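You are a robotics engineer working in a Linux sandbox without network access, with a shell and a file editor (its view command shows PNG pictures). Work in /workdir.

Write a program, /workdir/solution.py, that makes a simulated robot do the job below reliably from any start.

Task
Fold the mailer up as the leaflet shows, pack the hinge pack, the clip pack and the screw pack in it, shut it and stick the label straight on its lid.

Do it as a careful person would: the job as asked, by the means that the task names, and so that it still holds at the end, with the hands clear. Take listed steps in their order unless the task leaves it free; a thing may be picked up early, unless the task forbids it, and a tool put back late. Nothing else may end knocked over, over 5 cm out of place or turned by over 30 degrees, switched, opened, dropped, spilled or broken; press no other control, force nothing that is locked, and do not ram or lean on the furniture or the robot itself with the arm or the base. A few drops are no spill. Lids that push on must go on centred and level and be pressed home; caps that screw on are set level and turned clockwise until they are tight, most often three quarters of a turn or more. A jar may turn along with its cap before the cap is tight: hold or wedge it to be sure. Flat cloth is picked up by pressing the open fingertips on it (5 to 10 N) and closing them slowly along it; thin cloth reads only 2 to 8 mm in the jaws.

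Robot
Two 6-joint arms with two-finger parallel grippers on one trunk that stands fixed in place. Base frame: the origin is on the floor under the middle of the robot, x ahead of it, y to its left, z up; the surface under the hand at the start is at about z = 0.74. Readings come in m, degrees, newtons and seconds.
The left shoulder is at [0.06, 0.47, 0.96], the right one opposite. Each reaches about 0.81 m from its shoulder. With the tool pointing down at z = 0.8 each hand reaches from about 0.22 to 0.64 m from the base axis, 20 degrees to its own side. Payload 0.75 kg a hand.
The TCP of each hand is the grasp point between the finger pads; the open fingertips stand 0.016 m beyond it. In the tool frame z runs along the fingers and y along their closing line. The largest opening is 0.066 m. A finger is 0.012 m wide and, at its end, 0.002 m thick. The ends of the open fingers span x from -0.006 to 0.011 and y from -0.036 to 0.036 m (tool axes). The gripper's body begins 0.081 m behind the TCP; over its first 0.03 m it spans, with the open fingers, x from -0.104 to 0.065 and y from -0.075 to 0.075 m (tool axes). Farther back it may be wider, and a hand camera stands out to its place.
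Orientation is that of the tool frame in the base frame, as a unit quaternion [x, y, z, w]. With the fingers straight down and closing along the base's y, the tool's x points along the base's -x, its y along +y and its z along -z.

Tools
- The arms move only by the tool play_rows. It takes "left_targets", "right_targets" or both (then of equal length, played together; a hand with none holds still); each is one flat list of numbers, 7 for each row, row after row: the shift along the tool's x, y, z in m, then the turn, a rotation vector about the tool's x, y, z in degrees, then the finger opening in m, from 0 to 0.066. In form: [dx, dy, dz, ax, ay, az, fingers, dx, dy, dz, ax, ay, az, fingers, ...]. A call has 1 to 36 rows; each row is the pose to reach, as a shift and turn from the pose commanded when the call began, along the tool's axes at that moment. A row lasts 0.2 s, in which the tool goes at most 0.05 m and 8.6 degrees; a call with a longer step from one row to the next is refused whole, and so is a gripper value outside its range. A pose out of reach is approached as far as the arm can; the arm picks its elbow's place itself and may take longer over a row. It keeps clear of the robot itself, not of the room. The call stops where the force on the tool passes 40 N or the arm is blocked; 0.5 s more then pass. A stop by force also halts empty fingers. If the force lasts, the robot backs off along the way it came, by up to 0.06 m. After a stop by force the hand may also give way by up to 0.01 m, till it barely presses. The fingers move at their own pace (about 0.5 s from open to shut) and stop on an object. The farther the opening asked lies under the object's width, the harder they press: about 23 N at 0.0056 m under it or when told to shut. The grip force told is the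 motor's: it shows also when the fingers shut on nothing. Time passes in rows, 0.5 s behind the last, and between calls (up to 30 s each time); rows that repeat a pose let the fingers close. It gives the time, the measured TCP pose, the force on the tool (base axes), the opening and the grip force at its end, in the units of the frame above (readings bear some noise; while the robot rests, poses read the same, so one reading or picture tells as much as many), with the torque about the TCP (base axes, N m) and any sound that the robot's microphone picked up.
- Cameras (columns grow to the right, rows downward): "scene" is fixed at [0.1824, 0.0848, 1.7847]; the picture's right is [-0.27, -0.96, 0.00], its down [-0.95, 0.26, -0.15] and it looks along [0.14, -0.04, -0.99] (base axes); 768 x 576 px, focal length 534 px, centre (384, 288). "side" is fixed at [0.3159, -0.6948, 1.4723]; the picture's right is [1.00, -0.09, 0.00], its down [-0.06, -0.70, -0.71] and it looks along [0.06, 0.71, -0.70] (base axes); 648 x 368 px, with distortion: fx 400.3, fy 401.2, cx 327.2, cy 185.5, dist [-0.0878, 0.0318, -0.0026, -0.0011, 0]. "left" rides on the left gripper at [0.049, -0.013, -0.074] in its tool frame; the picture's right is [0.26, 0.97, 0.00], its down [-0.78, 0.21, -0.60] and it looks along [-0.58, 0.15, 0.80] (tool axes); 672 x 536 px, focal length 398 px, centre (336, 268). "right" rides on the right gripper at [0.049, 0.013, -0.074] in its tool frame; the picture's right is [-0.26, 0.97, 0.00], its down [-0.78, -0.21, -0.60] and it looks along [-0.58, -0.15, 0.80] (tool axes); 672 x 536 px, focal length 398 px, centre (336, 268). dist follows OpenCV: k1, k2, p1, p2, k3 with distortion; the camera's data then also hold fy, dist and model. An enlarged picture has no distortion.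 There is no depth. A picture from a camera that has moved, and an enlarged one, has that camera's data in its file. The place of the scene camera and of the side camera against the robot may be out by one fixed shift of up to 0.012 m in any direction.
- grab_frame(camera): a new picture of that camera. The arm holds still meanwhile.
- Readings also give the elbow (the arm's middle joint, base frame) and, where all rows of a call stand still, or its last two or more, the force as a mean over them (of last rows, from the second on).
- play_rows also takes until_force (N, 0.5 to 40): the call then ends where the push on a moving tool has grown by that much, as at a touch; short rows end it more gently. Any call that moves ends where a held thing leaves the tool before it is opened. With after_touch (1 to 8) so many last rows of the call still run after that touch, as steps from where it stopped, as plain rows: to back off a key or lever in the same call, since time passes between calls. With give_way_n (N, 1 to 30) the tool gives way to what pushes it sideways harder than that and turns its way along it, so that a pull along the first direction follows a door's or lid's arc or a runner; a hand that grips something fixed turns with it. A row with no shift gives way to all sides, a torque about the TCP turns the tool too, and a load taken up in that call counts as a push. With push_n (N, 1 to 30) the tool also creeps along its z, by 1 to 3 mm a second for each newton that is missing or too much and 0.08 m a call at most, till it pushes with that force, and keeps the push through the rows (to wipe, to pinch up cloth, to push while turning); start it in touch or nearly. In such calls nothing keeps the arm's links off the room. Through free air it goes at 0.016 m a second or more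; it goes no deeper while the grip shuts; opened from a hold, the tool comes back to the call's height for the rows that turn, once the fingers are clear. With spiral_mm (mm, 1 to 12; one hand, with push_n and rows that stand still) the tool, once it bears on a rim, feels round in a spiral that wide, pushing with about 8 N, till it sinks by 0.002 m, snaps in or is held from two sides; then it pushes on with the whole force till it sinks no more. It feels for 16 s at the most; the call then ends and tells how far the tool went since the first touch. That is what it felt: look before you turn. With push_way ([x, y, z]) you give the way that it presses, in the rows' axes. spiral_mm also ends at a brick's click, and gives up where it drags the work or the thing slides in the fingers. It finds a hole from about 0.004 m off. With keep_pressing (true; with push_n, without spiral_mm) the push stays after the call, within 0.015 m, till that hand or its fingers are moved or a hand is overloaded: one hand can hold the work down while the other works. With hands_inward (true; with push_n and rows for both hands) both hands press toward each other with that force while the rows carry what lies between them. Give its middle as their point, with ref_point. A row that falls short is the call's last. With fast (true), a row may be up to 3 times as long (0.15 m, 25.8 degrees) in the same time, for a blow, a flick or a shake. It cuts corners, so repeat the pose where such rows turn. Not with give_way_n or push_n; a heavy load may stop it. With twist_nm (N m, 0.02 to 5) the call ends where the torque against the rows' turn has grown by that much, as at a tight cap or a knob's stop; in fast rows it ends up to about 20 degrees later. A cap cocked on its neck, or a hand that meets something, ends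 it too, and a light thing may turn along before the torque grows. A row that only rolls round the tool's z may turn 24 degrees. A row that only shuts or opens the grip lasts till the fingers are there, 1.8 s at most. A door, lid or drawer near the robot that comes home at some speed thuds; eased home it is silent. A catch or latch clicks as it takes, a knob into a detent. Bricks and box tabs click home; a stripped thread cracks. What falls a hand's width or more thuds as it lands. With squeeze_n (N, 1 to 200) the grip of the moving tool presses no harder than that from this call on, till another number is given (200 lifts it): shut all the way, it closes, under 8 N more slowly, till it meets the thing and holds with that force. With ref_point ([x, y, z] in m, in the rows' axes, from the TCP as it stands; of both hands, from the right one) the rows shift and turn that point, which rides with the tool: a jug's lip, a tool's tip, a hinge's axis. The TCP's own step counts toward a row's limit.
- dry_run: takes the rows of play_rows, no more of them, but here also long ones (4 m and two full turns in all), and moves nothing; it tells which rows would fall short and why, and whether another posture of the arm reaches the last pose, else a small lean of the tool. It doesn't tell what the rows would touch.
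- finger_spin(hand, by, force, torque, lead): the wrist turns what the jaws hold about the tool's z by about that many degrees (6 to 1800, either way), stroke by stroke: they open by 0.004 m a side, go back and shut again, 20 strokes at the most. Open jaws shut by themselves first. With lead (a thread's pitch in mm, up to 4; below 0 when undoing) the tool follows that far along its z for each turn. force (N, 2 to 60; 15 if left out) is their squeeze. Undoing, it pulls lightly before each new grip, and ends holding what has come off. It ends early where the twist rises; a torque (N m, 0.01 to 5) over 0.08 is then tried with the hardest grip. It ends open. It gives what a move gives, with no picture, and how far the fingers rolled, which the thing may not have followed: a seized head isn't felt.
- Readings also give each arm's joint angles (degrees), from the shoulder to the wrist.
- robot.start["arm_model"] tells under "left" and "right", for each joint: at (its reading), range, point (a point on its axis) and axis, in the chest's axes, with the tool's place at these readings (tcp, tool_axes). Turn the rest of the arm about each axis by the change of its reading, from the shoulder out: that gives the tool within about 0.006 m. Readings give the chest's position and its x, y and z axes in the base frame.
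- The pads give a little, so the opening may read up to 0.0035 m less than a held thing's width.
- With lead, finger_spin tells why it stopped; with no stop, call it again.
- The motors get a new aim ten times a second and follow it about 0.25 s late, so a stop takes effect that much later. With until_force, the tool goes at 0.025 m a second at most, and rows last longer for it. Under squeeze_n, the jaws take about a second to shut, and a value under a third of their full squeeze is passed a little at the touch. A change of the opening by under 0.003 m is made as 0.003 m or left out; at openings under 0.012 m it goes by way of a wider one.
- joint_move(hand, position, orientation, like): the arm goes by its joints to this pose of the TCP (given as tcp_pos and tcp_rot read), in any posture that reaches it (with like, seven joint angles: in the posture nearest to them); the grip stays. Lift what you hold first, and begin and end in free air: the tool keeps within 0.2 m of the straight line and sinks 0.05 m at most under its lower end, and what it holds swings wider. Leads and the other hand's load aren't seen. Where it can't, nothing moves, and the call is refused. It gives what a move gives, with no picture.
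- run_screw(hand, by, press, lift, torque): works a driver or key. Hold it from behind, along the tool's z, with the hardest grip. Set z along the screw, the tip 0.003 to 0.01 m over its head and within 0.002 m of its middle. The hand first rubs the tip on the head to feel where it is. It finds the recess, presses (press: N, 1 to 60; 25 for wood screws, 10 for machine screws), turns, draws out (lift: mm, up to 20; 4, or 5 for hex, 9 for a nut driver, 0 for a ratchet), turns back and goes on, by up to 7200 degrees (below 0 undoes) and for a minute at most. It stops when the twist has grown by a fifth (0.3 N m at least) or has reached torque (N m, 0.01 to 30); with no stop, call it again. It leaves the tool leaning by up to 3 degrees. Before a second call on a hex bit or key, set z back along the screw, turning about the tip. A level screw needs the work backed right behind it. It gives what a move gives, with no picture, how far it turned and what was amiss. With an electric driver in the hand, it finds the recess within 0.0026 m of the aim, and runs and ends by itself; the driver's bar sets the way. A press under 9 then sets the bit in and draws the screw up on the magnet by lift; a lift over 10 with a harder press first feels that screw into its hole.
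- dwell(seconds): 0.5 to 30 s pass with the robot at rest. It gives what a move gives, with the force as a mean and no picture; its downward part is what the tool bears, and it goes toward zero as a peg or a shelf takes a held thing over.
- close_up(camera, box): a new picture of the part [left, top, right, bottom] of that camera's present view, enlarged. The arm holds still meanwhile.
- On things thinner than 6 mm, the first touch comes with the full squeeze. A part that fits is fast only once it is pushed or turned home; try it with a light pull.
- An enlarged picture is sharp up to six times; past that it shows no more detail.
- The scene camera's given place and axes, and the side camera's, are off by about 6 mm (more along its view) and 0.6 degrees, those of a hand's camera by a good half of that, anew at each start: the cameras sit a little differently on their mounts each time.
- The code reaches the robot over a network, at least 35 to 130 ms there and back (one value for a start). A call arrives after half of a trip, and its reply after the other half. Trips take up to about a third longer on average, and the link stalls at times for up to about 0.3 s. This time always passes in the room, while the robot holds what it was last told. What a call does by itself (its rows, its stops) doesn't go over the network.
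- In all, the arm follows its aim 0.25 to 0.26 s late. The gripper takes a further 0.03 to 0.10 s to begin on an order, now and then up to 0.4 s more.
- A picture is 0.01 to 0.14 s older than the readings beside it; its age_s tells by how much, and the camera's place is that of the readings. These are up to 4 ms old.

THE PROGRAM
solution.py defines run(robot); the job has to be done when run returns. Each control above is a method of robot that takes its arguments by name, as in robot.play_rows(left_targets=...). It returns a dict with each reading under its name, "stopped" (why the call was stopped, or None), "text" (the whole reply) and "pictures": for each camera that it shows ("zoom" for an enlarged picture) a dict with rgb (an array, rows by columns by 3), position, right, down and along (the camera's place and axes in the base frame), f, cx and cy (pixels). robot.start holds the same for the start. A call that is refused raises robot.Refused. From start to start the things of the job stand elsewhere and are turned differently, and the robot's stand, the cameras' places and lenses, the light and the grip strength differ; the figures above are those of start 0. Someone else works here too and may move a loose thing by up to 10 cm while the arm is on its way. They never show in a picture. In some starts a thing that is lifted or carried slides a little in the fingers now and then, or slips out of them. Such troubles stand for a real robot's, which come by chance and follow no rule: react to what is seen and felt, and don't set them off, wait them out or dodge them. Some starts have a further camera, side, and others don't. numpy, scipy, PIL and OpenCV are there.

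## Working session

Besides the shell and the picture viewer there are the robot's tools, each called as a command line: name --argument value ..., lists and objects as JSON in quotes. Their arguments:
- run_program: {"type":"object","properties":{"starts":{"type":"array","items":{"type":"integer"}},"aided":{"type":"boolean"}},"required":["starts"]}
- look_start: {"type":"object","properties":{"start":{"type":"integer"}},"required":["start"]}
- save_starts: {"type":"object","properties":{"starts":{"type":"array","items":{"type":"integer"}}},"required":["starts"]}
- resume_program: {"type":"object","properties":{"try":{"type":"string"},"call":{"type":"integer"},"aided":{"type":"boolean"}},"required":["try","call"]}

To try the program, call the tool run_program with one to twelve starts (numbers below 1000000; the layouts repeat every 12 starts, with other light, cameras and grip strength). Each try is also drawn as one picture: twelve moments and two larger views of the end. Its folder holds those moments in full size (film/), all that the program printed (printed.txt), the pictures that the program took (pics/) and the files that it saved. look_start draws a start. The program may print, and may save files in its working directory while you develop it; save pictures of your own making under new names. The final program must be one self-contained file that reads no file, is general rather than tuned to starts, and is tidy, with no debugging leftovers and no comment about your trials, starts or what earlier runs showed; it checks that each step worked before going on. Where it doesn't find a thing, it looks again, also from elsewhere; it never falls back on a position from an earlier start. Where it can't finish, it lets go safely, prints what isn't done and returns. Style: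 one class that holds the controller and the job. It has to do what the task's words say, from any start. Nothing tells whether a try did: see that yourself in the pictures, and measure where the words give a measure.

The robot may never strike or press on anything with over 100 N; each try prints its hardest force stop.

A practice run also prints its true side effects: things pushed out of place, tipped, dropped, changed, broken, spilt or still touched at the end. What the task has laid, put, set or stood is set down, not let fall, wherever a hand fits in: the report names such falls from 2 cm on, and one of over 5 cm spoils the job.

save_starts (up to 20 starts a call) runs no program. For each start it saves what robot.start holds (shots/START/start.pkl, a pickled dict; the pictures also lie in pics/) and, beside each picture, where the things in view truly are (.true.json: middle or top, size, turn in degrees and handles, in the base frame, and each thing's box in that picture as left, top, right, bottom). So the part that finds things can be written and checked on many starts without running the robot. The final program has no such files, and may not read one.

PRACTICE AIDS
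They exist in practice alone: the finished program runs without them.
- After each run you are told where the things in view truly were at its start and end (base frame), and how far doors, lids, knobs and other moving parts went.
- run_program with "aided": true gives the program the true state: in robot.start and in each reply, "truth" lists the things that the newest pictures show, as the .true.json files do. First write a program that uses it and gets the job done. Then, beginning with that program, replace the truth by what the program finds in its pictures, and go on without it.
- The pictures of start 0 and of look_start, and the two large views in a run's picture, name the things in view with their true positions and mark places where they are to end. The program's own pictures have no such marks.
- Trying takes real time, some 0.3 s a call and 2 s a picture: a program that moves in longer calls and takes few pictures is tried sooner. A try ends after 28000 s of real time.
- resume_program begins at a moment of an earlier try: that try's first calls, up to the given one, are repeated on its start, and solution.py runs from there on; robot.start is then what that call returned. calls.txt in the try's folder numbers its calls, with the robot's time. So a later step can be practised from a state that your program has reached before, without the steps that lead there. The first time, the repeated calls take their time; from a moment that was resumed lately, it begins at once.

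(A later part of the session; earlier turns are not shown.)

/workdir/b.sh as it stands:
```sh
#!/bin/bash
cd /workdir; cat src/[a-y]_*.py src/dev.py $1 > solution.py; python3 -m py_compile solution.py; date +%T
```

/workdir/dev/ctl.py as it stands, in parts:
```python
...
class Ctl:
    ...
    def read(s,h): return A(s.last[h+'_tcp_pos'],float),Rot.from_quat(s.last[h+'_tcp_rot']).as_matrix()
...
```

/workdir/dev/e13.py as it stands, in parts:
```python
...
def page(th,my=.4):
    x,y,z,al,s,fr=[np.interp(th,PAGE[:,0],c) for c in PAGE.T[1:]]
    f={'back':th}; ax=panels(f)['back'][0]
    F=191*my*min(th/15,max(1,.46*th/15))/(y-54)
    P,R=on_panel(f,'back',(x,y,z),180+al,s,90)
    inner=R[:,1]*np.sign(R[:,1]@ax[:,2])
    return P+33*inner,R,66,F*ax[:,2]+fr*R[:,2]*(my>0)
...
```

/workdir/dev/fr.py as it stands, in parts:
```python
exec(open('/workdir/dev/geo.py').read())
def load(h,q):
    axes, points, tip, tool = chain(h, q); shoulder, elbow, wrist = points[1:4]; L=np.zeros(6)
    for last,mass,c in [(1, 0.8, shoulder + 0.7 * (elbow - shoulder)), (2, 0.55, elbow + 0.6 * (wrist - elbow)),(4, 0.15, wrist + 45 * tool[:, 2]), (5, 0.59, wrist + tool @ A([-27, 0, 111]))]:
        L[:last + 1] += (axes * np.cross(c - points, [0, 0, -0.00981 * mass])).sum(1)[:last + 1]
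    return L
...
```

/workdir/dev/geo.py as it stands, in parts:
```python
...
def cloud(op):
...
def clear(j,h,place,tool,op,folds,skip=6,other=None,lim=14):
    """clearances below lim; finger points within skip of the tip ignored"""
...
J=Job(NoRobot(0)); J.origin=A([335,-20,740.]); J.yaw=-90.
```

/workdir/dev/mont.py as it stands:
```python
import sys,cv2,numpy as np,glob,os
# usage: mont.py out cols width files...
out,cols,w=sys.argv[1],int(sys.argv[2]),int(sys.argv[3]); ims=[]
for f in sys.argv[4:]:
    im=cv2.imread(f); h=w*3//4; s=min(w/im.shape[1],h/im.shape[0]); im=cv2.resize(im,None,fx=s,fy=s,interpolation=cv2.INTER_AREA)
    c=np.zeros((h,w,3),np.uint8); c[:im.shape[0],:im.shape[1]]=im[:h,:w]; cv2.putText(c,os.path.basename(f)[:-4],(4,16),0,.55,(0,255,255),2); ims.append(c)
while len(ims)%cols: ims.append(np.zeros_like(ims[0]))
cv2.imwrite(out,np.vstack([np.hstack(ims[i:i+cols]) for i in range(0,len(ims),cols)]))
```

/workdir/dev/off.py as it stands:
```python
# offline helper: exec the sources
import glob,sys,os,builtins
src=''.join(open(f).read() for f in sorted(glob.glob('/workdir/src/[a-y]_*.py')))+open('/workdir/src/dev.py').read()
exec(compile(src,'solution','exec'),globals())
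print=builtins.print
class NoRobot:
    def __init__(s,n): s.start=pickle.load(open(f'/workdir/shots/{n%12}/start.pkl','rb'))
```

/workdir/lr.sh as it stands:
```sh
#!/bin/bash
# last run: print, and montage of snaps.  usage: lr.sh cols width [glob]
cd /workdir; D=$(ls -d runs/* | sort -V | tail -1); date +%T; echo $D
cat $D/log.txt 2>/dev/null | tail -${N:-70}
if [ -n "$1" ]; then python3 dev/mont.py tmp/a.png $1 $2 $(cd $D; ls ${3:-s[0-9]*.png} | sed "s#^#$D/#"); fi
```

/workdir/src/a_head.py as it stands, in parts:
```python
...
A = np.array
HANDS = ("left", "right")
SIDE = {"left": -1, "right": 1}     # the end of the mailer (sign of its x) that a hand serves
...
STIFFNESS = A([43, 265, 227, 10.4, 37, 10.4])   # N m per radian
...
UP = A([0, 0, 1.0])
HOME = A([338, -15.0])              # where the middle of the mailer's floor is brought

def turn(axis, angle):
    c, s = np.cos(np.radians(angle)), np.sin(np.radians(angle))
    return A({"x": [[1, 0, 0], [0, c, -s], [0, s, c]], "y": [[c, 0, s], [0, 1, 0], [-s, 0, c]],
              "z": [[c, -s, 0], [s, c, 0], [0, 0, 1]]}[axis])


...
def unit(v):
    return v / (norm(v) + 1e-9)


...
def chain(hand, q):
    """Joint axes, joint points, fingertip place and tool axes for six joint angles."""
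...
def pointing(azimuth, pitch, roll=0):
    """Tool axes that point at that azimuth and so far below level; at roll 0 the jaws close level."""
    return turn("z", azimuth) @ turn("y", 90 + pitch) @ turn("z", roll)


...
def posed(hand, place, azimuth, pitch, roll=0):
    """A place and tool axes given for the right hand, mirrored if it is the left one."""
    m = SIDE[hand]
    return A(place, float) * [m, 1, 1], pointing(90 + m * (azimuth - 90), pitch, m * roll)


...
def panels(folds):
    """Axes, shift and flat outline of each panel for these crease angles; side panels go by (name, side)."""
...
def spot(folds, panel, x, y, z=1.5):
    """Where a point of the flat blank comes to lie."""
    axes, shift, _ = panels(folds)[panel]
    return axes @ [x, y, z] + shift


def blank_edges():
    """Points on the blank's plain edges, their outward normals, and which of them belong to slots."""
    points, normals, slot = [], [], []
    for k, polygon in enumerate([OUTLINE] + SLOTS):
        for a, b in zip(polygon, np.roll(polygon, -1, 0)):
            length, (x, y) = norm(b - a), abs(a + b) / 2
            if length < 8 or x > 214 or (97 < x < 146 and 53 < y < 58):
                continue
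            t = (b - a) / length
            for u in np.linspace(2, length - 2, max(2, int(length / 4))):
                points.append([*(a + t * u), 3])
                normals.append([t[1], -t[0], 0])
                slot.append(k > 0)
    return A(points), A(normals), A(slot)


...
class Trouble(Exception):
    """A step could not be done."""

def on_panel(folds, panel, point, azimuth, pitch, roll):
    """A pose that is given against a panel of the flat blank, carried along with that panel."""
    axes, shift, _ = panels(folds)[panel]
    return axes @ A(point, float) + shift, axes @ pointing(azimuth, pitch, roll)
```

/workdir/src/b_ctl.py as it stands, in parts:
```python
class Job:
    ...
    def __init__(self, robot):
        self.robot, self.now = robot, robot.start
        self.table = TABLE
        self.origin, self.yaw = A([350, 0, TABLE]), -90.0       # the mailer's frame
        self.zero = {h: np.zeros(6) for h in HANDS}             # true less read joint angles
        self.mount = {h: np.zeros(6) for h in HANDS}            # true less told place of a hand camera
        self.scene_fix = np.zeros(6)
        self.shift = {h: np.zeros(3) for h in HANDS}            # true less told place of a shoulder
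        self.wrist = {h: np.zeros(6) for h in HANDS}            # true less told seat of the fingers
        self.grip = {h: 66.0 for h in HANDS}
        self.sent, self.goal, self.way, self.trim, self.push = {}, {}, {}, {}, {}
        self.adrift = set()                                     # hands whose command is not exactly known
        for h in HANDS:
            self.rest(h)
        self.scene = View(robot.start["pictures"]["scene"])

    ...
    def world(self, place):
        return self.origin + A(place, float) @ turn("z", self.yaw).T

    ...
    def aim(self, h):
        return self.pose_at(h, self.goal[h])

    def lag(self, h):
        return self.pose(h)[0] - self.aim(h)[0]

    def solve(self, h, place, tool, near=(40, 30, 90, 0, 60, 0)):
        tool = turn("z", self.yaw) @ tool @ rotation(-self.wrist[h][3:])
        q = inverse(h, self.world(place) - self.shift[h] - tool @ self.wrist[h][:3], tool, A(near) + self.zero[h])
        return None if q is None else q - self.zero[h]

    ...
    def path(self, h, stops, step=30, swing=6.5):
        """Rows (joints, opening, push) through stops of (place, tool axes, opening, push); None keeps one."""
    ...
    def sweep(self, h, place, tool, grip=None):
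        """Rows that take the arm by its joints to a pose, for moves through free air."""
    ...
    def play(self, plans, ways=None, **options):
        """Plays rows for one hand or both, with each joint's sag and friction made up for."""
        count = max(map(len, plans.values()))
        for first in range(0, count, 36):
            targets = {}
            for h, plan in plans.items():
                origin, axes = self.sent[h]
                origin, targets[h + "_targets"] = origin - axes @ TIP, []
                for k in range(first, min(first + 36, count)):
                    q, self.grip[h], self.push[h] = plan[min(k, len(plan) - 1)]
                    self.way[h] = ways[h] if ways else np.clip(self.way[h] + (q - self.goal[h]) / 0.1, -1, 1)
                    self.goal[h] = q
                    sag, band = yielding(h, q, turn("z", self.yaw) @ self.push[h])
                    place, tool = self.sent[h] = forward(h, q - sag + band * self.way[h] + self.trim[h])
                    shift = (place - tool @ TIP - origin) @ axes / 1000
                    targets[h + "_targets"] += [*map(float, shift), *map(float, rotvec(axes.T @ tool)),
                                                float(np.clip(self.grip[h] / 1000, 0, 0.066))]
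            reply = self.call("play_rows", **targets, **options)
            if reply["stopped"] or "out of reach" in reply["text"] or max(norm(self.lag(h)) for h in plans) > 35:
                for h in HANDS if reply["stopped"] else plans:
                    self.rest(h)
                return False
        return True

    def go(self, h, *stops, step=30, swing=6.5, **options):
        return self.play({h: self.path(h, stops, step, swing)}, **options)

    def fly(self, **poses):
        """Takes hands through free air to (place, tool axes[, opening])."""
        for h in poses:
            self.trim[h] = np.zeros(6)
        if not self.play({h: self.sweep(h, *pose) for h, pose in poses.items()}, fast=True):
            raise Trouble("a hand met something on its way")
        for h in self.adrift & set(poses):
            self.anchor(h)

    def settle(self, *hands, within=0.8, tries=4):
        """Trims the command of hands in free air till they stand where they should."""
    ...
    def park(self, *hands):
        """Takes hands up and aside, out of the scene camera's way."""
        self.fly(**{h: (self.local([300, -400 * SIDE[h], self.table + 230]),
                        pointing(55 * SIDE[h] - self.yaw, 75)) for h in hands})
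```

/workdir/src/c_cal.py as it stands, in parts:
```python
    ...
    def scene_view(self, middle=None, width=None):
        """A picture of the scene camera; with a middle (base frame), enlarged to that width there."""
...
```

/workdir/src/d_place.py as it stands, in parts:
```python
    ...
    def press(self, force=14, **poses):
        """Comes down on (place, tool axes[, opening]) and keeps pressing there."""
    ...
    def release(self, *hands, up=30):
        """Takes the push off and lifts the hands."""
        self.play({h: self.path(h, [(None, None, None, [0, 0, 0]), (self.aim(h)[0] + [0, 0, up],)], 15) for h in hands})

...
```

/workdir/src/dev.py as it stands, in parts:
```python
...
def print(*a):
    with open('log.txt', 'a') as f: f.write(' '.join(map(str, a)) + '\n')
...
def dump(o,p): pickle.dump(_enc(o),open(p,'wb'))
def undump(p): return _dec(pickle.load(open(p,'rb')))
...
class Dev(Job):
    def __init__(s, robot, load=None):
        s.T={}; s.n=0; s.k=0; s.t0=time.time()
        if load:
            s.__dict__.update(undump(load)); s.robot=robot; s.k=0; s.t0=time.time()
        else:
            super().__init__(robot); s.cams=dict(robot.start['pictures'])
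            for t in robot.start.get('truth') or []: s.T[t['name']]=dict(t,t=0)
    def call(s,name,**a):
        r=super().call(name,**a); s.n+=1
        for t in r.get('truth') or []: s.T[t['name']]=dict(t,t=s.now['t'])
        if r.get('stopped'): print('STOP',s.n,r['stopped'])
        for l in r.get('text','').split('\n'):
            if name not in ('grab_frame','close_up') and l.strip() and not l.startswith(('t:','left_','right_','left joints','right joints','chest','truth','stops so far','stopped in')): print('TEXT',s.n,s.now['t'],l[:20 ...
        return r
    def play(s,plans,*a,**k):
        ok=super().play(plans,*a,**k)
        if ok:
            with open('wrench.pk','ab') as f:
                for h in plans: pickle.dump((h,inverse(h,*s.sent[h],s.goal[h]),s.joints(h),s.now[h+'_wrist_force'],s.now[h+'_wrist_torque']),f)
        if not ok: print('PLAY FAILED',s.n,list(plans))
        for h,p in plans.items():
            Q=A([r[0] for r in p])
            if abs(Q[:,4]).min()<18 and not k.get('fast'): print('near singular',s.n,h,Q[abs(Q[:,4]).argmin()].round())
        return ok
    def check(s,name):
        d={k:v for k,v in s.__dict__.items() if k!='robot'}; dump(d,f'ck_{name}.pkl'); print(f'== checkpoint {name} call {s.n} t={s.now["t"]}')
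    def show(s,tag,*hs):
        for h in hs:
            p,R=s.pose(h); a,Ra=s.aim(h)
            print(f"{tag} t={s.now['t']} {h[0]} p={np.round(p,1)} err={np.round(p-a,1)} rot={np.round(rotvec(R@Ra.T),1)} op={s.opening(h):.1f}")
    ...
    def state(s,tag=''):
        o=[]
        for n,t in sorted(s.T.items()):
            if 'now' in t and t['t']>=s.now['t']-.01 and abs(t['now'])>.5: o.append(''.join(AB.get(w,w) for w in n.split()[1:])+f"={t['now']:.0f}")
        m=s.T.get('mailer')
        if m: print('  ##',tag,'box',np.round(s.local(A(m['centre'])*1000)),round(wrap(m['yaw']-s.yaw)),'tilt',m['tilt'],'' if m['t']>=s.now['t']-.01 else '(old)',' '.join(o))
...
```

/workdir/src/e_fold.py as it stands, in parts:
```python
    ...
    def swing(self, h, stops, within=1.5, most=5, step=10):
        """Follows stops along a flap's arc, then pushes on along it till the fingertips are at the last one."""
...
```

resume_program --try "024_start0" --call 121 --aided true

```text
start 0: the program ran to its end; ended at 370 s after 68 calls; force stops 0; side effects: pk mailer is still touched; picture: runs/040_start0/film.png
truly, at the start (base frame, m): mailer middle [0.317, 0.055, 0.741], turned -78.0 degrees; hinge pack middle [0.272, 0.342, 0.748], turned -142.0 degrees; mailer inside top [0.321, 0.055, 0.743], turned -78.0 degrees; clip pack middle [0.572, 0.273, 0.748], turned -105.0 degrees; screw pack middle [0.392, 0.307, 0.748], turned 17.0 degrees; label middle [0.462, -0.352, 0.815], turned -79.0 degrees; mailer right outer wall middle [0.343, -0.069, 0.741], turned to -0.0 degrees (shut 90.0, open 0.0); mailer right wall top middle [0.35, -0.099, 0.741], turned to 0.0 degrees (shut 90.0, open 0.0); mailer left back ear middle [0.371, 0.187, 0.741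], turned to 0.0 degrees (shut 90.0, open 0.0); mailer right back ear middle [0.42, -0.045, 0.741], turned to 0.0 degrees (shut 90.0, open 0.0); mailer left lid wing middle [0.454, 0.193, 0.741], turned to 0.0 degrees (shut 90.0, open 0.0); mailer right inner wall middle [0.356, -0.128, 0.741], turned to 0.0 degrees (shut 90.0, open 0.0); mailer right front ear middle [0.263, -0.078, 0.741], turned to -0.0 degrees (shut 90.0, open 0.0); mailer left inner wall middle [0.278, 0.238, 0.741], turned to 0.0 degrees (shut 90.0, open 0.0); mailer left wall top middle [0.284, 0.208, 0.741], turned to 0.0 degrees (shut 90.0, open 0.0); mailer left outer wall middle [0.291, 0.178, 0.741], turned to -0.0 degrees (shut 90.0, open 0.0)
truly, at the end (base frame, m): mailer middle [0.334, -0.012, 0.741], turned -89.0 degrees; hinge pack middle [0.272, 0.342, 0.748], turned -142.0 degrees; mailer inside top [0.338, -0.012, 0.743], turned -89.0 degrees; clip pack middle [0.572, 0.273, 0.748], turned -105.0 degrees; screw pack middle [0.392, 0.307, 0.748], turned 17.0 degrees; label middle [0.462, -0.352, 0.815], turned -79.0 degrees; mailer left lid wing middle [0.448, 0.096, 0.83], turned to 13.3 degrees (shut 90.0, open 0.0); mailer front wall middle [0.252, -0.014, 0.742], turned to 0.0 degrees (shut 90.0, open 0.0); mailer back wall middle [0.405, -0.011, 0.763], turned to 52.0 degrees (shut 90.0, open 0.0); mailer left back ear middle [0.402, 0.108, 0.762], turned to 0.1 degrees (shut 90.0, open 0.0); mailer lid middle [0.453, -0.01, 0.827], turned to 1.0 degrees (shut 90.0, open 0.0); mailer right outer wall middle [0.336, -0.138, 0.742], turned to 0.0 degrees (shut 90.0, open 0.0); mailer tuck flap middle [0.499, -0.009, 0.888], turned to 0.0 degrees (shut 90.0, open 0.0); mailer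 right front ear middle [0.256, -0.132, 0.742], turned to 0.0 degrees (shut 90.0, open 0.0); mailer right back ear middle [0.406, -0.129, 0.762], turned to 0.1 degrees (shut 90.0, open 0.0); mailer left outer wall middle [0.331, 0.114, 0.742], turned to 0.0 degrees (shut 90.0, open 0.0)
truly, parts that move: mailer right outer wall turns from 90 (shut) to 0 (open) degrees: -0 at the start, -0 to 0.1 on the way, 0 at the end; mailer right wall top turns from 90 (shut) to 0 (open) degrees: 0 at the start, 0 to 0 on the way, -0 at the end; mailer left back ear turns from 90 (shut) to 0 (open) degrees: 0 at the start, 0 to 0.1 on the way, 0.1 at the end; mailer right back ear turns from 90 (shut) to 0 (open) degrees: 0 at the start, 0 to 0.1 on the way, 0.1 at the end; mailer left lid wing turns from 90 (shut) to 0 (open) degrees: 0 at the start, 0 to 32.1 on the way, 13.3 at the end; mailer right inner wall turns from 90 (shut) to 0 (open) degrees: 0 at the start, 0 to 0 on the way, -0 at the end; mailer right front ear turns from 90 (shut) to 0 (open) degrees: -0 at the start, -0 to -0 on the way, 0 at the end; mailer left inner wall turns from 90 (shut) to 0 (open) degrees: 0 at the start, 0 to 0 on the way, -0 at the end
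```

```bash
cd /workdir; ./lr.sh 2 600
```

```text
07:38:46
runs/040_start0
  more 1.5 0.3
crank 4.5 -2.8 -1.4 [-1.01  2.09  0.3 ] True
  ## cranked box [ 3. -7.  2.] -1 tilt 0  Llidwing=12
hold t=170.8 r p=[ 12.9 -13.    7.2] err=[2.9 2.  1.2] rot=[-3.7  2.9 -4.9] op=65.3
pre t=174.6 l p=[-114.8  180.3   34.6] err=[-0.1  0.3  0.6] rot=[ 0.1 -0.1  0.2] op=65.5
under t=176.8 l p=[-88.  179.2  27.3] err=[-0.3 -0.8 -0.7] rot=[-0.   0.1  0.4] op=65.8
  ##  box [ 2. -7.  1.] -1 tilt 0  bw=1 Llidwing=20
90 t=185.6 l p=[-98.3   4.3 120.7] err=[-1.9 -1.2 -1.4] rot=[-0.4  0.6 -0.3] op=65.8
  ##  box [ 2. -7.  1.] -1 tilt 0  bw=93 Llidwing=23 lid=8
  ## up box [ 2. -7.  1.] -1 tilt 0  bw=93 Llidwing=23 lid=8
0 rest 44.6
  ##  box [ 2. -7.  1.] -1 tilt 0  bw=45 Llidwing=14 lid=1
  ## up box [ 2. -7.  1.] -1 tilt 0  bw=96 Llidwing=18 lid=5
held t=205.3 l p=[-96.9   2.4 121.6] err=[-0.5 -3.1 -0.5] rot=[-0.1  0.2 -0.5] op=66.0
  ##  box [ 2. -7.  1.] -1 tilt 0  bw=96 Llidwing=21 lid=5
10 rest 51.4
  ##  box [ 2. -7.  1.] -1 tilt 0  bw=51 Llidwing=13 lid=1
  ## up box [ 2. -7.  1.] -1 tilt 0  bw=96 Llidwing=18 lid=4
held t=244.6 l p=[-96.5   1.8 120.3] err=[-0.1 -3.7 -1.8] rot=[-0.1  0.2 -0.7] op=66.0
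  ##  box [ 1. -8.  1.] -1 tilt 0  bw=96 Llidwing=21 lid=4
30 rest 52.0
  ##  box [ 1. -8.  1.] -1 tilt 0  bw=52 Llidwing=13 lid=1
  ## up box [ 1. -8.  1.] -1 tilt 0  bw=96 Llidwing=19 lid=4
held t=345.0 l p=[-96.8   0.7 119.6] err=[-0.4 -4.8 -2.5] rot=[-0.2  0.3 -0.7] op=66.0
  ##  box [ 1. -9.  1.] -1 tilt 0  bw=96 Llidwing=22 lid=4
90 rest 52.0
  ##  box [ 1. -9.  1.] -1 tilt 0  bw=52 Llidwing=13 lid=1
later 52.0
== checkpoint b2 call 189 t=369.8
```

```bash
cd /workdir
cat > tmp/p1.py <<'E'
exec(open('/workdir/dev/geo.py').read())
J.origin=A([338,-15,740.])
d=undump('/workdir/runs/040_start0/ck_b2.pkl'); print(d['T']['mailer']); print(d['T']['mailer back wall'])
print([np.round(NoRobot(n).start['pictures']['scene']['position'],2).tolist() for n in range(12)])
h='left'; m=-1
side=(A([180,-10,6.]),pointing(195,62,180),66)
for th,az,p,roll in [(50,218,8,0),(50,218,8,90),(50,218,8,45),(50,222,12,45),(70,218,12,45),(90,215,18,45),(110,212,25,45),(130,208,35,30),(150,204,45,20),(170,200,55,10)]:
    f={'back':th,'lid':4,('wing',m):13}
    P=spot(f,'lid',-72,165,-2); R=posed(h,P,az,p,roll)[1]; c,q=clear(J,h,P,R,0,f,other=side)
    print(th,az,p,roll,P.round(),c,None if q is None else q.round(), clear(J,'right',*side,f)[0])
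E
python3 tmp/p1.py
```

```text
{'name': 'mailer', 'centre': [0.334, -0.012, 0.741], 'size': [0.196, 0.108, 0.003], 'yaw': -89.0, 'tilt': 0, 'foot_top_z': [0.74, 0.743], 't': 369.8}
{'name': 'mailer back wall', 'centre': [0.405, -0.011, 0.763], 'moves': 'turns', 'axis': [0.02, -1.0, 0.0], 'pivot': [0.388, -0.011, 0.741], 'now': 52.0, 'shut_open': [90.0, 0.0], 't': 369.8}
[[0.18, 0.08, 1.78], [0.12, 0.22, 2.12], [0.21, 0.05, 1.81], [0.19, 0.16, 1.79], [0.08, 0.21, 1.75], [0.04, 0.17, 1.79], [0.27, -0.19, 1.83], [0.07, -0.14, 2.14], [0.11, 0.16, 1.77], [0.12, 0.05, 1.83], [0.28, 0.07, 1.79], [-0.05, 0.12, 2.13]]
50 218 8 0 [-72. 125.  87.] {'lid': (-1.4, 'f-15'), 'wingL': (-1.4, 'f-30'), 'leaflet': (7.9, 'body'), 'REACH': (-99, '')} None {'feeder': (0.0, 'd405')}
50 218 8 90 [-72. 125.  87.] {'lid': (-1.4, 'f-9'), 'wingL': (-1.3, 'f-18'), 'leaflet': (1.0, 'd405'), 'REACH': (-99, '')} None {'feeder': (0.0, 'd405')}
50 218 8 45 [-72. 125.  87.] {'lid': (0.2, 'f-6'), 'wingL': (0.5, 'f-12'), 'REACH': (-99, '')} None {'feeder': (0.0, 'd405')}
50 222 12 45 [-72. 125.  87.] {'lid': (-0.2, 'f-24'), 'wingL': (-0.1, 'f-27'), 'REACH': (-99, '')} None {'feeder': (0.0, 'd405')}
70 218 12 45 [-72.  92. 106.] {'lid': (-0.2, 'f-6'), 'wingL': (0.6, 'f-12'), 'joint': (6.0, 1)} [ 26.  64.  55.  74.  94. -76.] {'feeder': (0.0, 'd405')}
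90 215 18 45 [-72.  54. 113.] {'lid': (-0.7, 'f-6'), 'wingL': (0.5, 'f-12')} [ 29.  52.  75.  72.  84. -82.] {'feeder': (0.0, 'd405')}
110 212 25 45 [-72.  16. 106.] {'lid': (-0.4, 'f-6'), 'wingL': (1.5, 'f-12')} [ 32.  43.  90.  71.  74. -85.] {'feeder': (0.0, 'd405')}
130 208 35 30 [-72. -18.  86.] {'lid': (0.5, 'f-6'), 'wingL': (2.9, 'f-12')} [ 37.  36. 101.  69.  60. -98.] {'feeder': (0.0, 'd405')}
150 204 45 20 [-72. -42.  57.] {'lid': (1.9, 'f-6'), 'wingL': (4.8, 'f-9')} [  43.   33.  107.   67.   47. -103.] {'feeder': (0.0, 'd405')}
170 200 55 10 [-72. -55.  20.] {'lid': (3.6, 'f-6'), 'wingL': (6.7, 'f-6')} [  48.   34.  109.   61.   35. -102.] {'feeder': (0.0, 'd405')}
```

View /workdir/tmp/a.png

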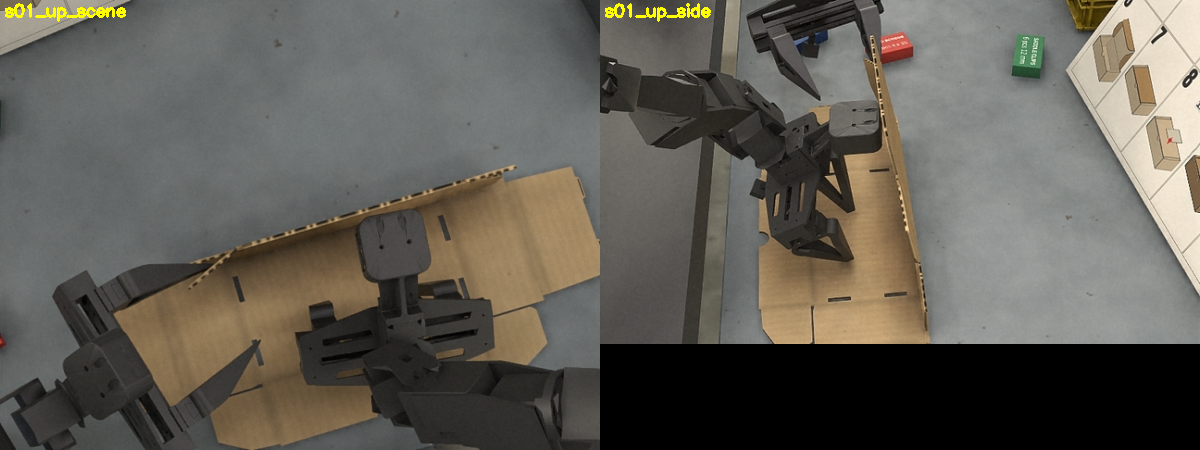

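```bash
cd /workdir; cat > tmp/p1.py <<'E'
exec(open('/workdir/dev/geo.py').read())
J.origin=A([338,-15,740.])
def pad(h,folds,panel,point,a,s,op,roll=-90):
    m=SIDE[h]; P,R=on_panel(folds,panel,*posed(h,point,0,0)[:1],90+m*(90+a),s,m*roll)
    ax=panels(folds)[panel][0]; inner=R[:,1]*np.sign(R[:,1]@ax[:,2])
    return P+op/2*inner,R,op
def packs(P,R,op):
    Q=J.world(cloud(round(op))[0]@R.T+P); k=Q[:,1]>185
    return round(Q[k,2].min()-757) if k.any() else 99
h='left'; m=-1
hold=(A([25,-22,6.]),pointing(90,55,0),66)
side=(A([175,-10,6.]),pointing(190,72,0),66)
near=(30,50,80,70,50,150)
for th,ph,w,a,s,op in [(0,0,31,0,5,66),(5,3,31,0,0,66),(10,6,28,0,-3,66),(20,9,24,0,-4,66),(35,9,23,5,-4,66),(50,9,23,10,-6,66),(70,9,23,15,-8,66),(90,9,23,20,-8,66),(110,9,23,20,-15,66),(125,9,23,20,-25,60),(135,9,23,20,-35,55),(145,9,23,20,-42,55),(155,9,23,20,-48,55),(155,9,23,10,-52,60)]:
    f={'back':th,'lid':ph,('wing',m):w}
    P,R,op=pad(h,f,('wing',m),(106,180,0),a,s,op); c,q=clear(J,h,P,R,op,f,other=hold if th<95 else side); near=J.solve(h,P,R,near)
    print(th,P.round(),c,near.round(),packs(P,R,op),'|',clear(J,'right',*(hold if th<95 else side),f,lim=20)[0])
E
python3 tmp/p1.py
```

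```text
0 [-85. 180.  36.] {'wingL': (0.0, 'f-6')} [ 26.  53.  76.  72.  50. 156.] 15 | {'stand': (19.3, 'cam')}
5 [-87. 174.  52.] {'wingL': (0.5, 'f-6')} [ 26.  49.  84.  85.  48. 138.] 15 | {'stand': (19.3, 'cam')}
10 [-91. 166.  66.] {'wingL': (0.9, 'f-6')} [ 25.  48.  90.  97.  51. 119.] 13 | {'stand': (19.3, 'cam')}
20 [-94. 150.  87.] {'wingL': (1.0, 'f-6')} [ 26.  45.  98. 109.  55.  96.] 20 | {'stand': (19.3, 'cam')}
35 [-94. 125. 109.] {'wingL': (1.0, 'f-6')} [ 27.  39. 105. 111.  55.  81.] 36 | {'stand': (19.3, 'cam')}
50 [-95.  94. 124.] {'wingL': (1.2, 'f-6')} [ 29.  34. 112. 113.  55.  65.] 40 | {'stand': (19.3, 'cam')}
70 [-96.  50. 131.] {'wingL': (1.4, 'f-6')} [ 33.  28. 123. 123.  54.  39.] 40 | {'stand': (19.3, 'cam')}
90 [-96.   5. 122.] {'wingL': (1.4, 'f-6')} [ 41.  26. 133. 142.  55.   7.] 31 | {'stand': (19.3, 'cam')}
110 [-100.  -34.   99.] {'wingL': (2.1, 'f-6')} [ 44.  32. 138. 148.  68. -19.] 1 | {'lid': (15.5, 'd405'), 'backER': (15.8, 'f-30'), 'wingR': (-1.5, 'd405'), 'feeder': (6.4, 'cam')}
125 [-105.  -55.   76.] {'wingL': (3.0, 'f-6'), 'table': (4.6, 'd405'), 'stand': (7.8, 'rail')} [ 43.  35. 139. 142.  70. -33.] -9 | {'backER': (15.5, 'f-24'), 'wingR': (15.4, 'd405'), 'feeder': (6.4, 'cam')}
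135 [-110.  -66.   59.] {'wingL': (3.9, 'f-6'), 'table': (6.6, 'd405'), 'stand': (11.8, 'rail')} [ 42.  35. 138. 135.  64. -40.] -7 | {'backER': (16.1, 'f-18'), 'feeder': (6.4, 'cam')}
145 [-113.  -74.   39.] {'wingL': (4.4, 'f-6'), 'table': (1.9, 'rail'), 'stand': (11.5, 'cam')} [ 43.  36. 138. 136.  61. -49.] -12 | {'backER': (16.7, 'f-12'), 'feeder': (6.4, 'cam')}
155 [-116.  -79.   17.] {'wingL': (4.8, 'f-6'), 'table': (-12.0, 'rail'), 'stand': (0.5, 'cam')} [ 45.  38. 138. 140.  58. -60.] -26 | {'backER': (17.2, 'f-9'), 'feeder': (6.4, 'cam')}
155 [-119.  -77.   15.] {'wingL': (5.1, 'f-6'), 'table': (-12.3, 'rail')} [ 40.  38. 134. 124.  55. -59.] -27 | {'backER': (17.2, 'f-9'), 'feeder': (6.4, 'cam')}
```

```bash
cd /workdir; cat > tmp/p1.py <<'E'
exec(open('/workdir/dev/geo.py').read())
J.origin=A([338,-15,740.])
def packs(P,R,op):
    Q=J.world(cloud(round(op))[0]@R.T+P); k=Q[:,1]>185
    return round(Q[k,2].min()-757) if k.any() else 99
h='left'; m=-1
for side in [(A([175,-15,6.]),pointing(175,75,180),66),(A([185,-10,6.]),pointing(180,70,180),66),(A([180,-10,6.]),pointing(190,75,150),66)]:
    print([clear(J,'right',*side,{'back':th,'lid':6},lim=20)[0] for th in (50,90,110,130,160)], J.solve('right',*side[:2]).round())
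for th,az,p,roll in [(46,200,0,0),(46,200,0,30),(46,205,5,45),(70,205,8,30),(90,205,15,20),(110,205,25,10),(130,203,35,0),(150,200,45,0),(170,198,55,0)]:
    f={'back':th,'lid':7,('wing',m):13}
    P=spot(f,'lid',-80,165,-4); R=posed(h,P,az,p,roll)[1]; c,q=clear(J,h,P,R,0,f,other=side)
    print(th,az,p,roll,P.round(),c,None if q is None else q.round(), packs(P,R,0))
E
python3 tmp/p1.py
```

```text
[{'feeder': (0.0, 'd405')}, {'feeder': (0.0, 'd405')}, {'wingR': (2.5, 'cam'), 'feeder': (0.0, 'd405')}, {'wingR': (2.8, 'cam'), 'feeder': (0.0, 'd405')}, {'feeder': (0.0, 'd405')}] [ 41.  25. 123.  27.  24. 112.]
[{'feeder': (0.0, 'd405')}, {'feeder': (0.0, 'd405')}, {'wingR': (19.0, 'cam'), 'feeder': (0.0, 'd405')}, {'feeder': (0.0, 'd405')}, {'feeder': (0.0, 'd405')}] [ 36.  25. 125.  43.  24.  88.]
[{'feeder': (0.0, 'd405')}, {'wingR': (11.0, 'rail'), 'feeder': (0.0, 'd405')}, {'backER': (17.4, 'f+30'), 'wingR': (17.3, 'f+75'), 'feeder': (0.0, 'd405')}, {'backER': (11.4, 'f+21'), 'wingR': (9.8, 'cam'), 'feeder': (0.0, 'd405')}, {'backER': (8.4, 'f+6'), 'feeder': (0.0, 'd405')}] [ 38.  26. 120.  27.  30.  65.]
46 200 0 0 [-80. 130.  82.] {'lid': (-1.3, 'f-6'), 'wingL': (-1.3, 'f-9'), 'joint': (3.4, 1)} [  23.   67.   65.   92.   88. -132.] 27
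46 200 0 30 [-80. 130.  82.] {'lid': (0.3, 'f-6'), 'wingL': (-0.0, 'f-9'), 'table': (12.1, 'cam'), 'joint': (3.2, 1)} [  23.   67.   65.   92.   88. -102.] 17
46 205 5 45 [-80. 130.  82.] {'lid': (1.1, 'f-6'), 'wingL': (1.1, 'f-6'), 'joint': (2.4, 1)} [ 23.  68.  59.  85.  89. -81.] 25
70 205 8 30 [-80.  91. 107.] {'lid': (1.2, 'f-6'), 'wingL': (1.1, 'f-6')} [  25.   56.   76.   84.   85. -102.] 50
90 205 15 20 [-80.  53. 113.] {'lid': (1.2, 'f-6'), 'wingL': (1.1, 'f-6')} [  27.   47.   88.   81.   78. -114.] 67
110 205 25 10 [-80.  15. 106.] {'lid': (1.9, 'f-6'), 'wingL': (1.7, 'f-6')} [  31.   39.   98.   76.   68. -123.] 78
130 203 35 0 [-80. -19.  86.] {'lid': (2.7, 'f-6'), 'wingL': (2.6, 'f-6')} [  37.   33.  107.   74.   56. -130.] 76
150 200 45 0 [-80. -43.  56.] {'lid': (3.8, 'f-6'), 'wingL': (3.7, 'f-6')} [  42.   31.  111.   71.   44. -125.] 68
170 198 55 0 [-80. -56.  19.] {'lid': (5.5, 'f-6'), 'wingL': (5.5, 'f-6')} [  48.   33.  111.   63.   34. -114.] 109
```

```bash
cd /workdir; cat > tmp/p1.py <<'E'
exec(open('/workdir/dev/geo.py').read())
J.origin=A([338,-15,740.])
def euler(R):
    z=R[:,2]; az=np.degrees(np.arctan2(z[1],z[0]))%360; p=-np.degrees(np.arcsin(z[2])); M=pointing(az,p).T@R
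    return az,p,np.degrees(np.arctan2(M[1,0],M[0,0]))
for th,ph,w,a,s in [(0,0,31,0,5),(5,3,31,0,0),(10,6,28,0,-3),(20,9,24,0,-6),(35,9,23,5,-8),(50,9,23,10,-8),(70,9,23,14,-8),(90,9,23,18,-8)]:
    f={'back':th,'lid':ph,('wing',1):w}
    P,R=on_panel(f,('wing',1),(106,180,0),180+a,s,90)
    ax,sh,_=panels(f)['back']
    print(th,((P-sh)@ax).round(1),np.round(euler(R)))
for side in [(A([200,-10,6.]),pointing(180,86,180),66),(A([198,-10,6.]),pointing(180,82,180),66)]:
    print([clear(J,'right',*side,{'back':th,'lid':6},lim=20)[0] for th in (50,90,110,130,160)], J.solve('right',*side[:2]).round())
E
python3 tmp/p1.py
```

```text
0 [104.1 180.    9.7] [180.  36.  90.]
5 [104.1 179.5  13.4] [175.  31.  81.]
10 [104.5 178.8  16.2] [173.  24.  72.]
20 [105.  178.2  18.7] [171.  16.  60.]
35 [105.1 178.2  18.4] [173.  14.  46.]
50 [105.1 178.2  18.4] [172.  16.  33.]
70 [105.1 178.2  18.4] [168.  16.  13.]
90 [105.1 178.2  18.4] [163.  15.  -6.]
[{'feeder': (17.5, 'd405')}, {'feeder': (17.5, 'd405')}, {'wingR': (8.0, 'cam'), 'feeder': (17.5, 'd405')}, {'wingR': (7.8, 'cam'), 'feeder': (17.5, 'd405')}, {'feeder': (17.5, 'd405')}] [ 42.  26. 119.   5.  33. 127.]
[{'feeder': (9.6, 'd405')}, {'feeder': (9.6, 'd405')}, {'wingR': (11.8, 'cam'), 'feeder': (9.6, 'd405')}, {'wingR': (11.9, 'cam'), 'feeder': (9.6, 'd405')}, {'feeder': (9.6, 'd405')}] [ 40.  25. 121.  12.  30. 120.]
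```

```bash
cd /workdir; python3 - <<'E'
s=open('src/b_ctl.py').read()
old=s[s.index("                return False\n        return True\n\n    def go"):s.index("    def fly(")]
new='''                raise Trouble(reply["stopped"] or "a hand fell short of its way")

    def go(self, h, *stops, step=30, swing=6.5, **options):
        self.play({h: self.path(h, stops, step, swing)}, **options)

'''
s=s.replace(old,new)
s=s.replace('''        if not self.play({h: self.sweep(h, *pose) for h, pose in poses.items()}, fast=True):
            raise Trouble("a hand met something on its way")
''','''        self.play({h: self.sweep(h, *pose) for h, pose in poses.items()}, fast=True)
''')
s=s.replace('''        self.grip = {h: 66.0''','''        self.folds = {}                                         # the angle of each crease
        self.grip = {h: 66.0''')
open('src/b_ctl.py','w').write(s)
s=open('src/dev.py').read()
old=s[s.index("        ok=super().play(plans"):s.index("    def check(s,name)")]
new='''        for h,p in plans.items():
            Q=A([r[0] for r in p])
            if abs(Q[:,4]).min()<18 and not k.get('fast'): print('near singular',s.n,h,Q[abs(Q[:,4]).argmin()].round())
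        super().play(plans,*a,**k)
'''
s=s.replace(old,new).replace("s.__dict__.update(undump(load));","s.folds={}; s.__dict__.update(undump(load));")
s+='''NAMES={'front':'front wall','back':'back wall','lid':'lid','tuck':'tuck flap'}
for m_,n_ in ((-1,'left'),(1,'right')):
    for k_,t_ in (('front ear','front ear'),('back ear','back ear'),('wing','lid wing'),('outer','outer wall'),('top','wall top'),('inner','inner wall')): NAMES[k_,m_]=n_+' '+t_
def _true(s): return {k:s.T['mailer '+n]['now'] for k,n in NAMES.items() if 'mailer '+n in s.T and s.T['mailer '+n]['t']>=s.now['t']-.01}
Dev.true=_true
def _keep(s,name,view):
    s.k+=1; cv2.imwrite(f's{s.k:02d}_{name}.png',view.rgb[:,:,::-1])
    dump(dict(view=view,T=s.T,true=s.true(),origin=s.origin,yaw=s.yaw,folds=dict(s.folds),table=s.table),f'g{s.k:02d}_{name}.pkl')
Dev.keep=_keep
'''
open('src/dev.py','w').write(s)
s=open('src/a_head.py').read()
s=s[:s.index("\n\n\ndef on_panel")]+"\n\n"
s=s.replace('''def blank_edges():''','''# Strokes of the right hand that fold a panel; the left hand mirrors them. Each row: the crease's angle; the
# point that the finger touches, as on the flat blank; azimuth, pitch and roll of the hand; its opening; its push.
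PAGE = [(0, 104, 180, 9.7, 180, 36, 90, 66, 0), (10, 104.5, 179, 16, 173, 24, 72, 66, 0.8),
        (20, 105, 178, 18.5, 171, 16, 60, 66, 1.1), (50, 105, 178, 18.5, 172, 16, 35, 66, 1.1),
        (85, 105, 178, 18.5, 168, 16, 10, 66, 1.1)]
BACK = [(35, 80, 185, 5, 203, 5, 45, 0, 1), (70, 80, 185, 5, 205, 8, 30, 0, 1), (90, 80, 185, 5, 205, 15, 20, 0, 1),
        (130, 80, 185, 6, 203, 35, 0, 0, 1), (170, 80, 185, 7, 198, 55, 0, 0, 1)]


def blank_edges():''')
s=s.replace('''HOME = A([338''','''SET = 0.6                           # the share of a fold that a crease keeps when it is held a while
HOME = A([338''')
open('src/a_head.py','w').write(s)
E
cat > src/e_fold.py <<'E'
    # ------------------------------------------------------------------ ways of folding
    def give(self, h, way):
        """How many mm the fingertips yield to each newton along that way."""
        axes, points, tip, _ = chain(h, self.goal[h])
        levers = np.cross(axes, tip - points) @ turn("z", self.yaw) @ way
        return (levers ** 2 / STIFFNESS).sum() / 1000

    def swing(self, h, stops, within=1.5, most=5):
        """Follows stops along a flap's arc, then pushes on along it till the fingertips are at the last one."""
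        self.go(h, *stops, step=10)
        way, push, more = unit(stops[-1][0] - stops[-2][0]), self.push[h], 0
        for _ in range(5):
            short = -self.lag(h) @ way
            if abs(short) < within or more >= most:
                break
            more = min(most, more + 0.8 * short / self.give(h, way))
            print('  more', round(short, 1), round(more, 1))
            self.go(h, (None, None, None, push + more * way), (None,))

    def stroke(self, h, panel, keys, angle, push=1):
        """The stop of a stroke at that angle of the panel's crease."""
        keys = A(keys, float)
        x, y, z, azimuth, pitch, roll, opening, force = (np.interp(angle, keys[:, 0], column) for column in keys.T[1:])
        point, tool = posed(h, (x, y, z), azimuth, pitch, roll)
        axes, shift, _ = panels({**self.folds, panel: angle})[panel]
        across = tool[:, 1] * np.sign(tool[:, 1] @ axes[:, 2])
        return axes @ point + shift + opening / 2 * across, tool, opening, push * force * axes[:, 2]

    def fold(self, h, panel, keys, start, end, step=5):
        """Takes a panel from its rest to that angle, holds it while the crease sets and lets it spring back."""
        self.swing(h, [self.stroke(h, panel, keys, a, np.clip((a - start) / 30, 0, 1))
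                       for a in np.linspace(start, end, 2 + int((end - start) / step))])
        self.call("dwell", seconds=7)
        self.show('held', h); self.ang()
        rest = SET * end
        self.go(h, *[self.stroke(h, panel, keys, a, max(0, a - rest) / (end - rest))
                     for a in np.arange(end, rest - 15, -8)], step=15)
        self.folds[panel] = rest

    def crank(self, h, edge, tool, radius, angle, force):
        """Lifts a flat flap by its edge: the lower pad is pushed against it and takes it along on its arc."""
        across = tool[:, 1] * np.sign(tool[2, 1])
        edge, inward = edge + 33 * across, unit(across * [1, 1, 0])
        self.fly(**{h: (edge - 9 * inward + 30 * UP, tool, 66)})
        self.go(h, (edge - 9 * inward + 6 * UP,), step=13)
        self.settle(h)
        self.go(h, (edge - 8 * inward,), (None, None, None, -4 * UP), step=3)
        foot = edge + self.lag(h)[2] * UP
        self.go(h, *[(foot - 8 * (1 - u) * inward, None, None, 3 * u * inward - 1.5 * UP) for u in (0.25, 0.5, 0.75, 1)])
        self.go(h, (None, None, None, 3 * inward - 5 * UP), (None,))
        self.go(h, (None, None, None, force * inward - 4 * UP), (None, None, None, force * inward))
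        met, top = self.lag(h) @ inward, np.radians(angle)
        if met > 9:
            raise Trouble("the finger missed a flap's edge")
        self.swing(h, [(foot + (max(met, 0) + radius * (1 - np.cos(a))) * inward + radius * np.sin(a) * UP, None, None,
                        force * (np.cos(a) * inward - np.sin(a) * UP) + min(4 * a, 1.2) * (np.cos(a) * UP + np.sin(a) * inward))
                       for a in np.r_[1.5 / radius, np.linspace(3 / radius, top, int(radius * top / 2.5))]])
        print('crank', force, (foot - edge)[2].round(1), round(met, 1), self.lag(h))
        if self.lag(h) @ inward > 10:
            raise Trouble("a flap slipped off the finger")
        self.go(h, (None, None, None, 0 * UP), (self.aim(h)[0] - 18 * inward,))

    def back_off(self, h, length=60):
        """Draws a hand back along its fingers."""
        place, tool = self.aim(h)
        self.go(h, (None, None, None, 0 * UP), (place - length * tool[:, 2],))

    # ------------------------------------------------------------------ the walls
    def lift_back(self, attempt):
        """Gets a finger under the left wing and turns lid and back wall up like a page."""
        self.press(22, right=(A([70, 180, 3.0]), pointing(170, 60)))
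        self.crank("left", *posed("left", (132.7, 180, 0), 180, 82, 90), 45, 33, 4.5 + attempt)
        self.release("right")
        self.press(22, right=(A([25, -22, 6.0]), pointing(90, 55), 66))
        place, tool = self.stroke("left", "back", PAGE, 0)[:2]
        self.go("left", (place + [-30, 0, -2], tool), step=15)
        self.settle("left")
        self.go("left", (place + [-26, 0, -8.5],), (place + [-3, 0, -8.5], None, None, [0.6, 0, 0]), step=4)
        self.fold("left", "back", PAGE, 0, 82)
        self.back_off("left")
        self.release("right")

    def crease_back(self, angle):
        """Pushes the raised lid over from behind, so that the back wall is left standing."""
        self.press(22, right=(A([202, -10, 6.0]), pointing(180, 84, 180), 66))
        start = self.folds["back"] - 8
        place, tool = self.stroke("left", "back", BACK, start)[:2]
        self.fly(left=(place - 70 * tool[:, 2], tool, 0))
        self.go("left", (place,), step=20)
        self.fold("left", "back", BACK, start, angle)
        self.back_off("left", 70)
        self.release("right")
E
cat > dev/e16.py <<'E'
START={(0.3895,0.2864):0}
def load(robot,name='cal',run='024'):
    import glob
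    for f in sorted(glob.glob(f'/workdir/runs/{run}_start*/ck_{name}.pkl')):
        d=undump(f)
        if abs(d['now']['t']-robot.start['t'])<.3 and np.allclose(d['now']['left_joint angles'],robot.start['left_joint angles'],atol=.3): return Dev(robot,load=f)
def look(j,name):
    j.park(*HANDS); v=j.scene_view(j.world([0,20,30]),560); j.keep(name,v); j.state(name); j.folds.update(j.true())
def main(robot):
    j=load(robot); look(j,'flat')
    j.lift_back(0); look(j,'lifted')
    j.crease_back(135); look(j,'creased')
    j.crease_back(135*85/j.folds['back']); look(j,'creased')
    j.check('back')
E
python3 - <<'E'
s=open('/workdir/dev/e16.py').read()
i=s.index('def load'); k=s.index('def look')
open('/workdir/src/dev.py','a').write(s[i:k]); open('/workdir/dev/e16.py','w').write(s[k:])
E
./b.sh dev/e16.py
```

```text
07:43:31
```

resume_program --try "024_start4" --call 157 --aided true

```text
start 4: the program ran to its end; ended at 181 s after 0 calls; force stops 0; side effects: none; picture: runs/041_start4/film.png
truly, at the start (base frame, m): mailer middle [0.445, 0.052, 0.741], turned 132.0 degrees; hinge pack middle [0.326, 0.297, 0.748], turned 48.0 degrees; mailer inside top [0.442, 0.049, 0.743], turned 132.0 degrees; clip pack middle [0.466, 0.257, 0.748], turned -32.0 degrees; screw pack middle [0.52, 0.369, 0.748], turned -151.0 degrees; label middle [0.499, -0.4, 0.815], turned -89.0 degrees; mailer right inner wall middle [0.32, 0.191, 0.741], turned to 0.0 degrees (shut 90.0, open 0.0); mailer right wall top middle [0.34, 0.169, 0.741], turned to 0.0 degrees (shut 90.0, open 0.0); mailer lid middle [0.324, -0.056, 0.741], turned to -0.0 degrees (shut 90.0, open 0.0); mailer right outer wall middle [0.361, 0.146, 0.741], turned to -0.0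 degrees (shut 90.0, open 0.0); mailer back wall middle [0.384, -0.002, 0.741], turned to -0.0 degrees (shut 90.0, open 0.0); mailer right front ear middle [0.425, 0.194, 0.741], turned to -0.0 degrees (shut 90.0, open 0.0); mailer left lid wing middle [0.395, -0.136, 0.741], turned to 0.0 degrees (shut 90.0, open 0.0); mailer tuck flap middle [0.268, -0.107, 0.741], turned to -0.0 degrees (shut 90.0, open 0.0); mailer left back ear middle [0.464, -0.09, 0.741], turned to 0.0 degrees (shut 90.0, open 0.0); mailer right lid wing middle [0.252, 0.023, 0.741], turned to 0.0 degrees (shut 90.0, open 0.0)
truly, at the end (base frame, m): mailer middle [0.343, -0.009, 0.742], turned -92.0 degrees; hinge pack middle [0.326, 0.297, 0.748], turned 48.0 degrees; mailer inside top [0.347, -0.009, 0.743], turned -92.0 degrees; clip pack middle [0.466, 0.257, 0.748], turned -32.0 degrees; screw pack middle [0.52, 0.369, 0.748], turned -151.0 degrees; label middle [0.499, -0.4, 0.815], turned -89.0 degrees; label feeder middle [0.539, -0.399, 0.777], turned -89.0 degrees; mailer right inner wall middle [0.335, -0.196, 0.742], turned to -0.0 degrees (shut 90.0, open 0.0); mailer left inner wall middle [0.351, 0.178, 0.742], turned to -0.0 degrees (shut 90.0, open 0.0); mailer right wall top middle [0.336, -0.165, 0.742], turned to -0.0 degrees (shut 90.0, open 0.0); mailer left wall top middle [0.35, 0.148, 0.742], turned to -0.0 degrees (shut 90.0, open 0.0); mailer right outer wall middle [0.338, -0.135, 0.742], turned to 0.1 degrees (shut 90.0, open 0.0); mailer right front ear middle [0.258, -0.124, 0.742], turned to 0.0 degrees (shut 90.0, open 0.0); mailer left outer wall middle [0.348, 0.117, 0.742], turned to 0.0 degrees (shut 90.0, open 0.0); mailer left front ear middle [0.268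, 0.113, 0.742], turned to 0.1 degrees (shut 90.0, open 0.0); mailer right back ear middle [0.418, -0.13, 0.742], turned to 0.1 degrees (shut 90.0, open 0.0)
truly, parts that move: mailer right inner wall turns from 90 (shut) to 0 (open) degrees: 0 at the start, 0 to 0 on the way, -0 at the end; mailer right wall top turns from 90 (shut) to 0 (open) degrees: 0 at the start, 0 to 0 on the way, -0 at the end; mailer lid turns from 90 (shut) to 0 (open) degrees: -0 at the start, -0 to -0 on the way, 0 at the end; mailer right outer wall turns from 90 (shut) to 0 (open) degrees: -0 at the start, -0 to 0.2 on the way, 0.1 at the end; mailer back wall turns from 90 (shut) to 0 (open) degrees: -0 at the start, -0 to -0 on the way, -0 at the end; mailer right front ear turns from 90 (shut) to 0 (open) degrees: -0 at the start, -0 to -0 on the way, 0 at the end; mailer left lid wing turns from 90 (shut) to 0 (open) degrees: 0 at the start, 0 to 0.1 on the way, 0.1 at the end; mailer tuck flap turns from 90 (shut) to 0 (open) degrees: -0 at the start, -0 to -0 on the way, 0 at the end
```

```bash
cd /workdir; ./lr.sh 2 600
```

```text
07:45:50
runs/041_start4
Traceback (most recent call last):
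  File "solution.py", line 876, in run
    try: main(robot)
         ~~~~^^^^^^^
  File "solution.py", line 904, in main
    j=load(robot); look(j,'flat')
                   ~~~~^^^^^^^^^^
  File "solution.py", line 902, in look
    j.park(*HANDS); v=j.scene_view(j.world([0,20,30]),560); j.keep(name,v); j.state(name); j.folds.update(j.true())
    ^^^^^^
AttributeError: 'NoneType' object has no attribute 'park'
ls: cannot access 's[0-9]*.png': No such file or directory
Traceback (most recent call last):
  File "/workdir/dev/mont.py", line 8, in <module>
    cv2.imwrite(out,np.vstack([np.hstack(ims[i:i+cols]) for i in range(0,len(ims),cols)]))
                    ~~~~~~~~~^^^^^^^^^^^^^^^^^^^^^^^^^^^^^^^^^^^^^^^^^^^^^^^^^^^^^^^^^^^^
ValueError: need at least one array to concatenate
```

```bash
cd /workdir; python3 - <<'E'
s=open('src/dev.py').read()
i=s.index('def load(')
s=s[:i]+'''def load(robot,name='cal',run='024'):
    import glob
    F=[(abs(undump(f)['now']['t']-robot.start['t']),f) for f in glob.glob(f'/workdir/runs/{run}_start*/ck_{name}.pkl')]
    print('load',min(F)); return Dev(robot,load=min(F)[1])
'''
open('src/dev.py','w').write(s)
E
for n in 0 4 5 7; do grep checkpoint runs/024_start$n/log.txt; tail -1 runs/024_start$n/calls.txt; done; ./b.sh dev/e16.py
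```

```text
== checkpoint cal call 121 t=134.7
121 135.2 s close_up
== checkpoint cal call 157 t=180.4
157 180.8 s close_up
== checkpoint cal call 169 t=204.3
169 204.9 s close_up
== checkpoint cal call 121 t=136.5
121 137.0 s close_up
07:45:58
```

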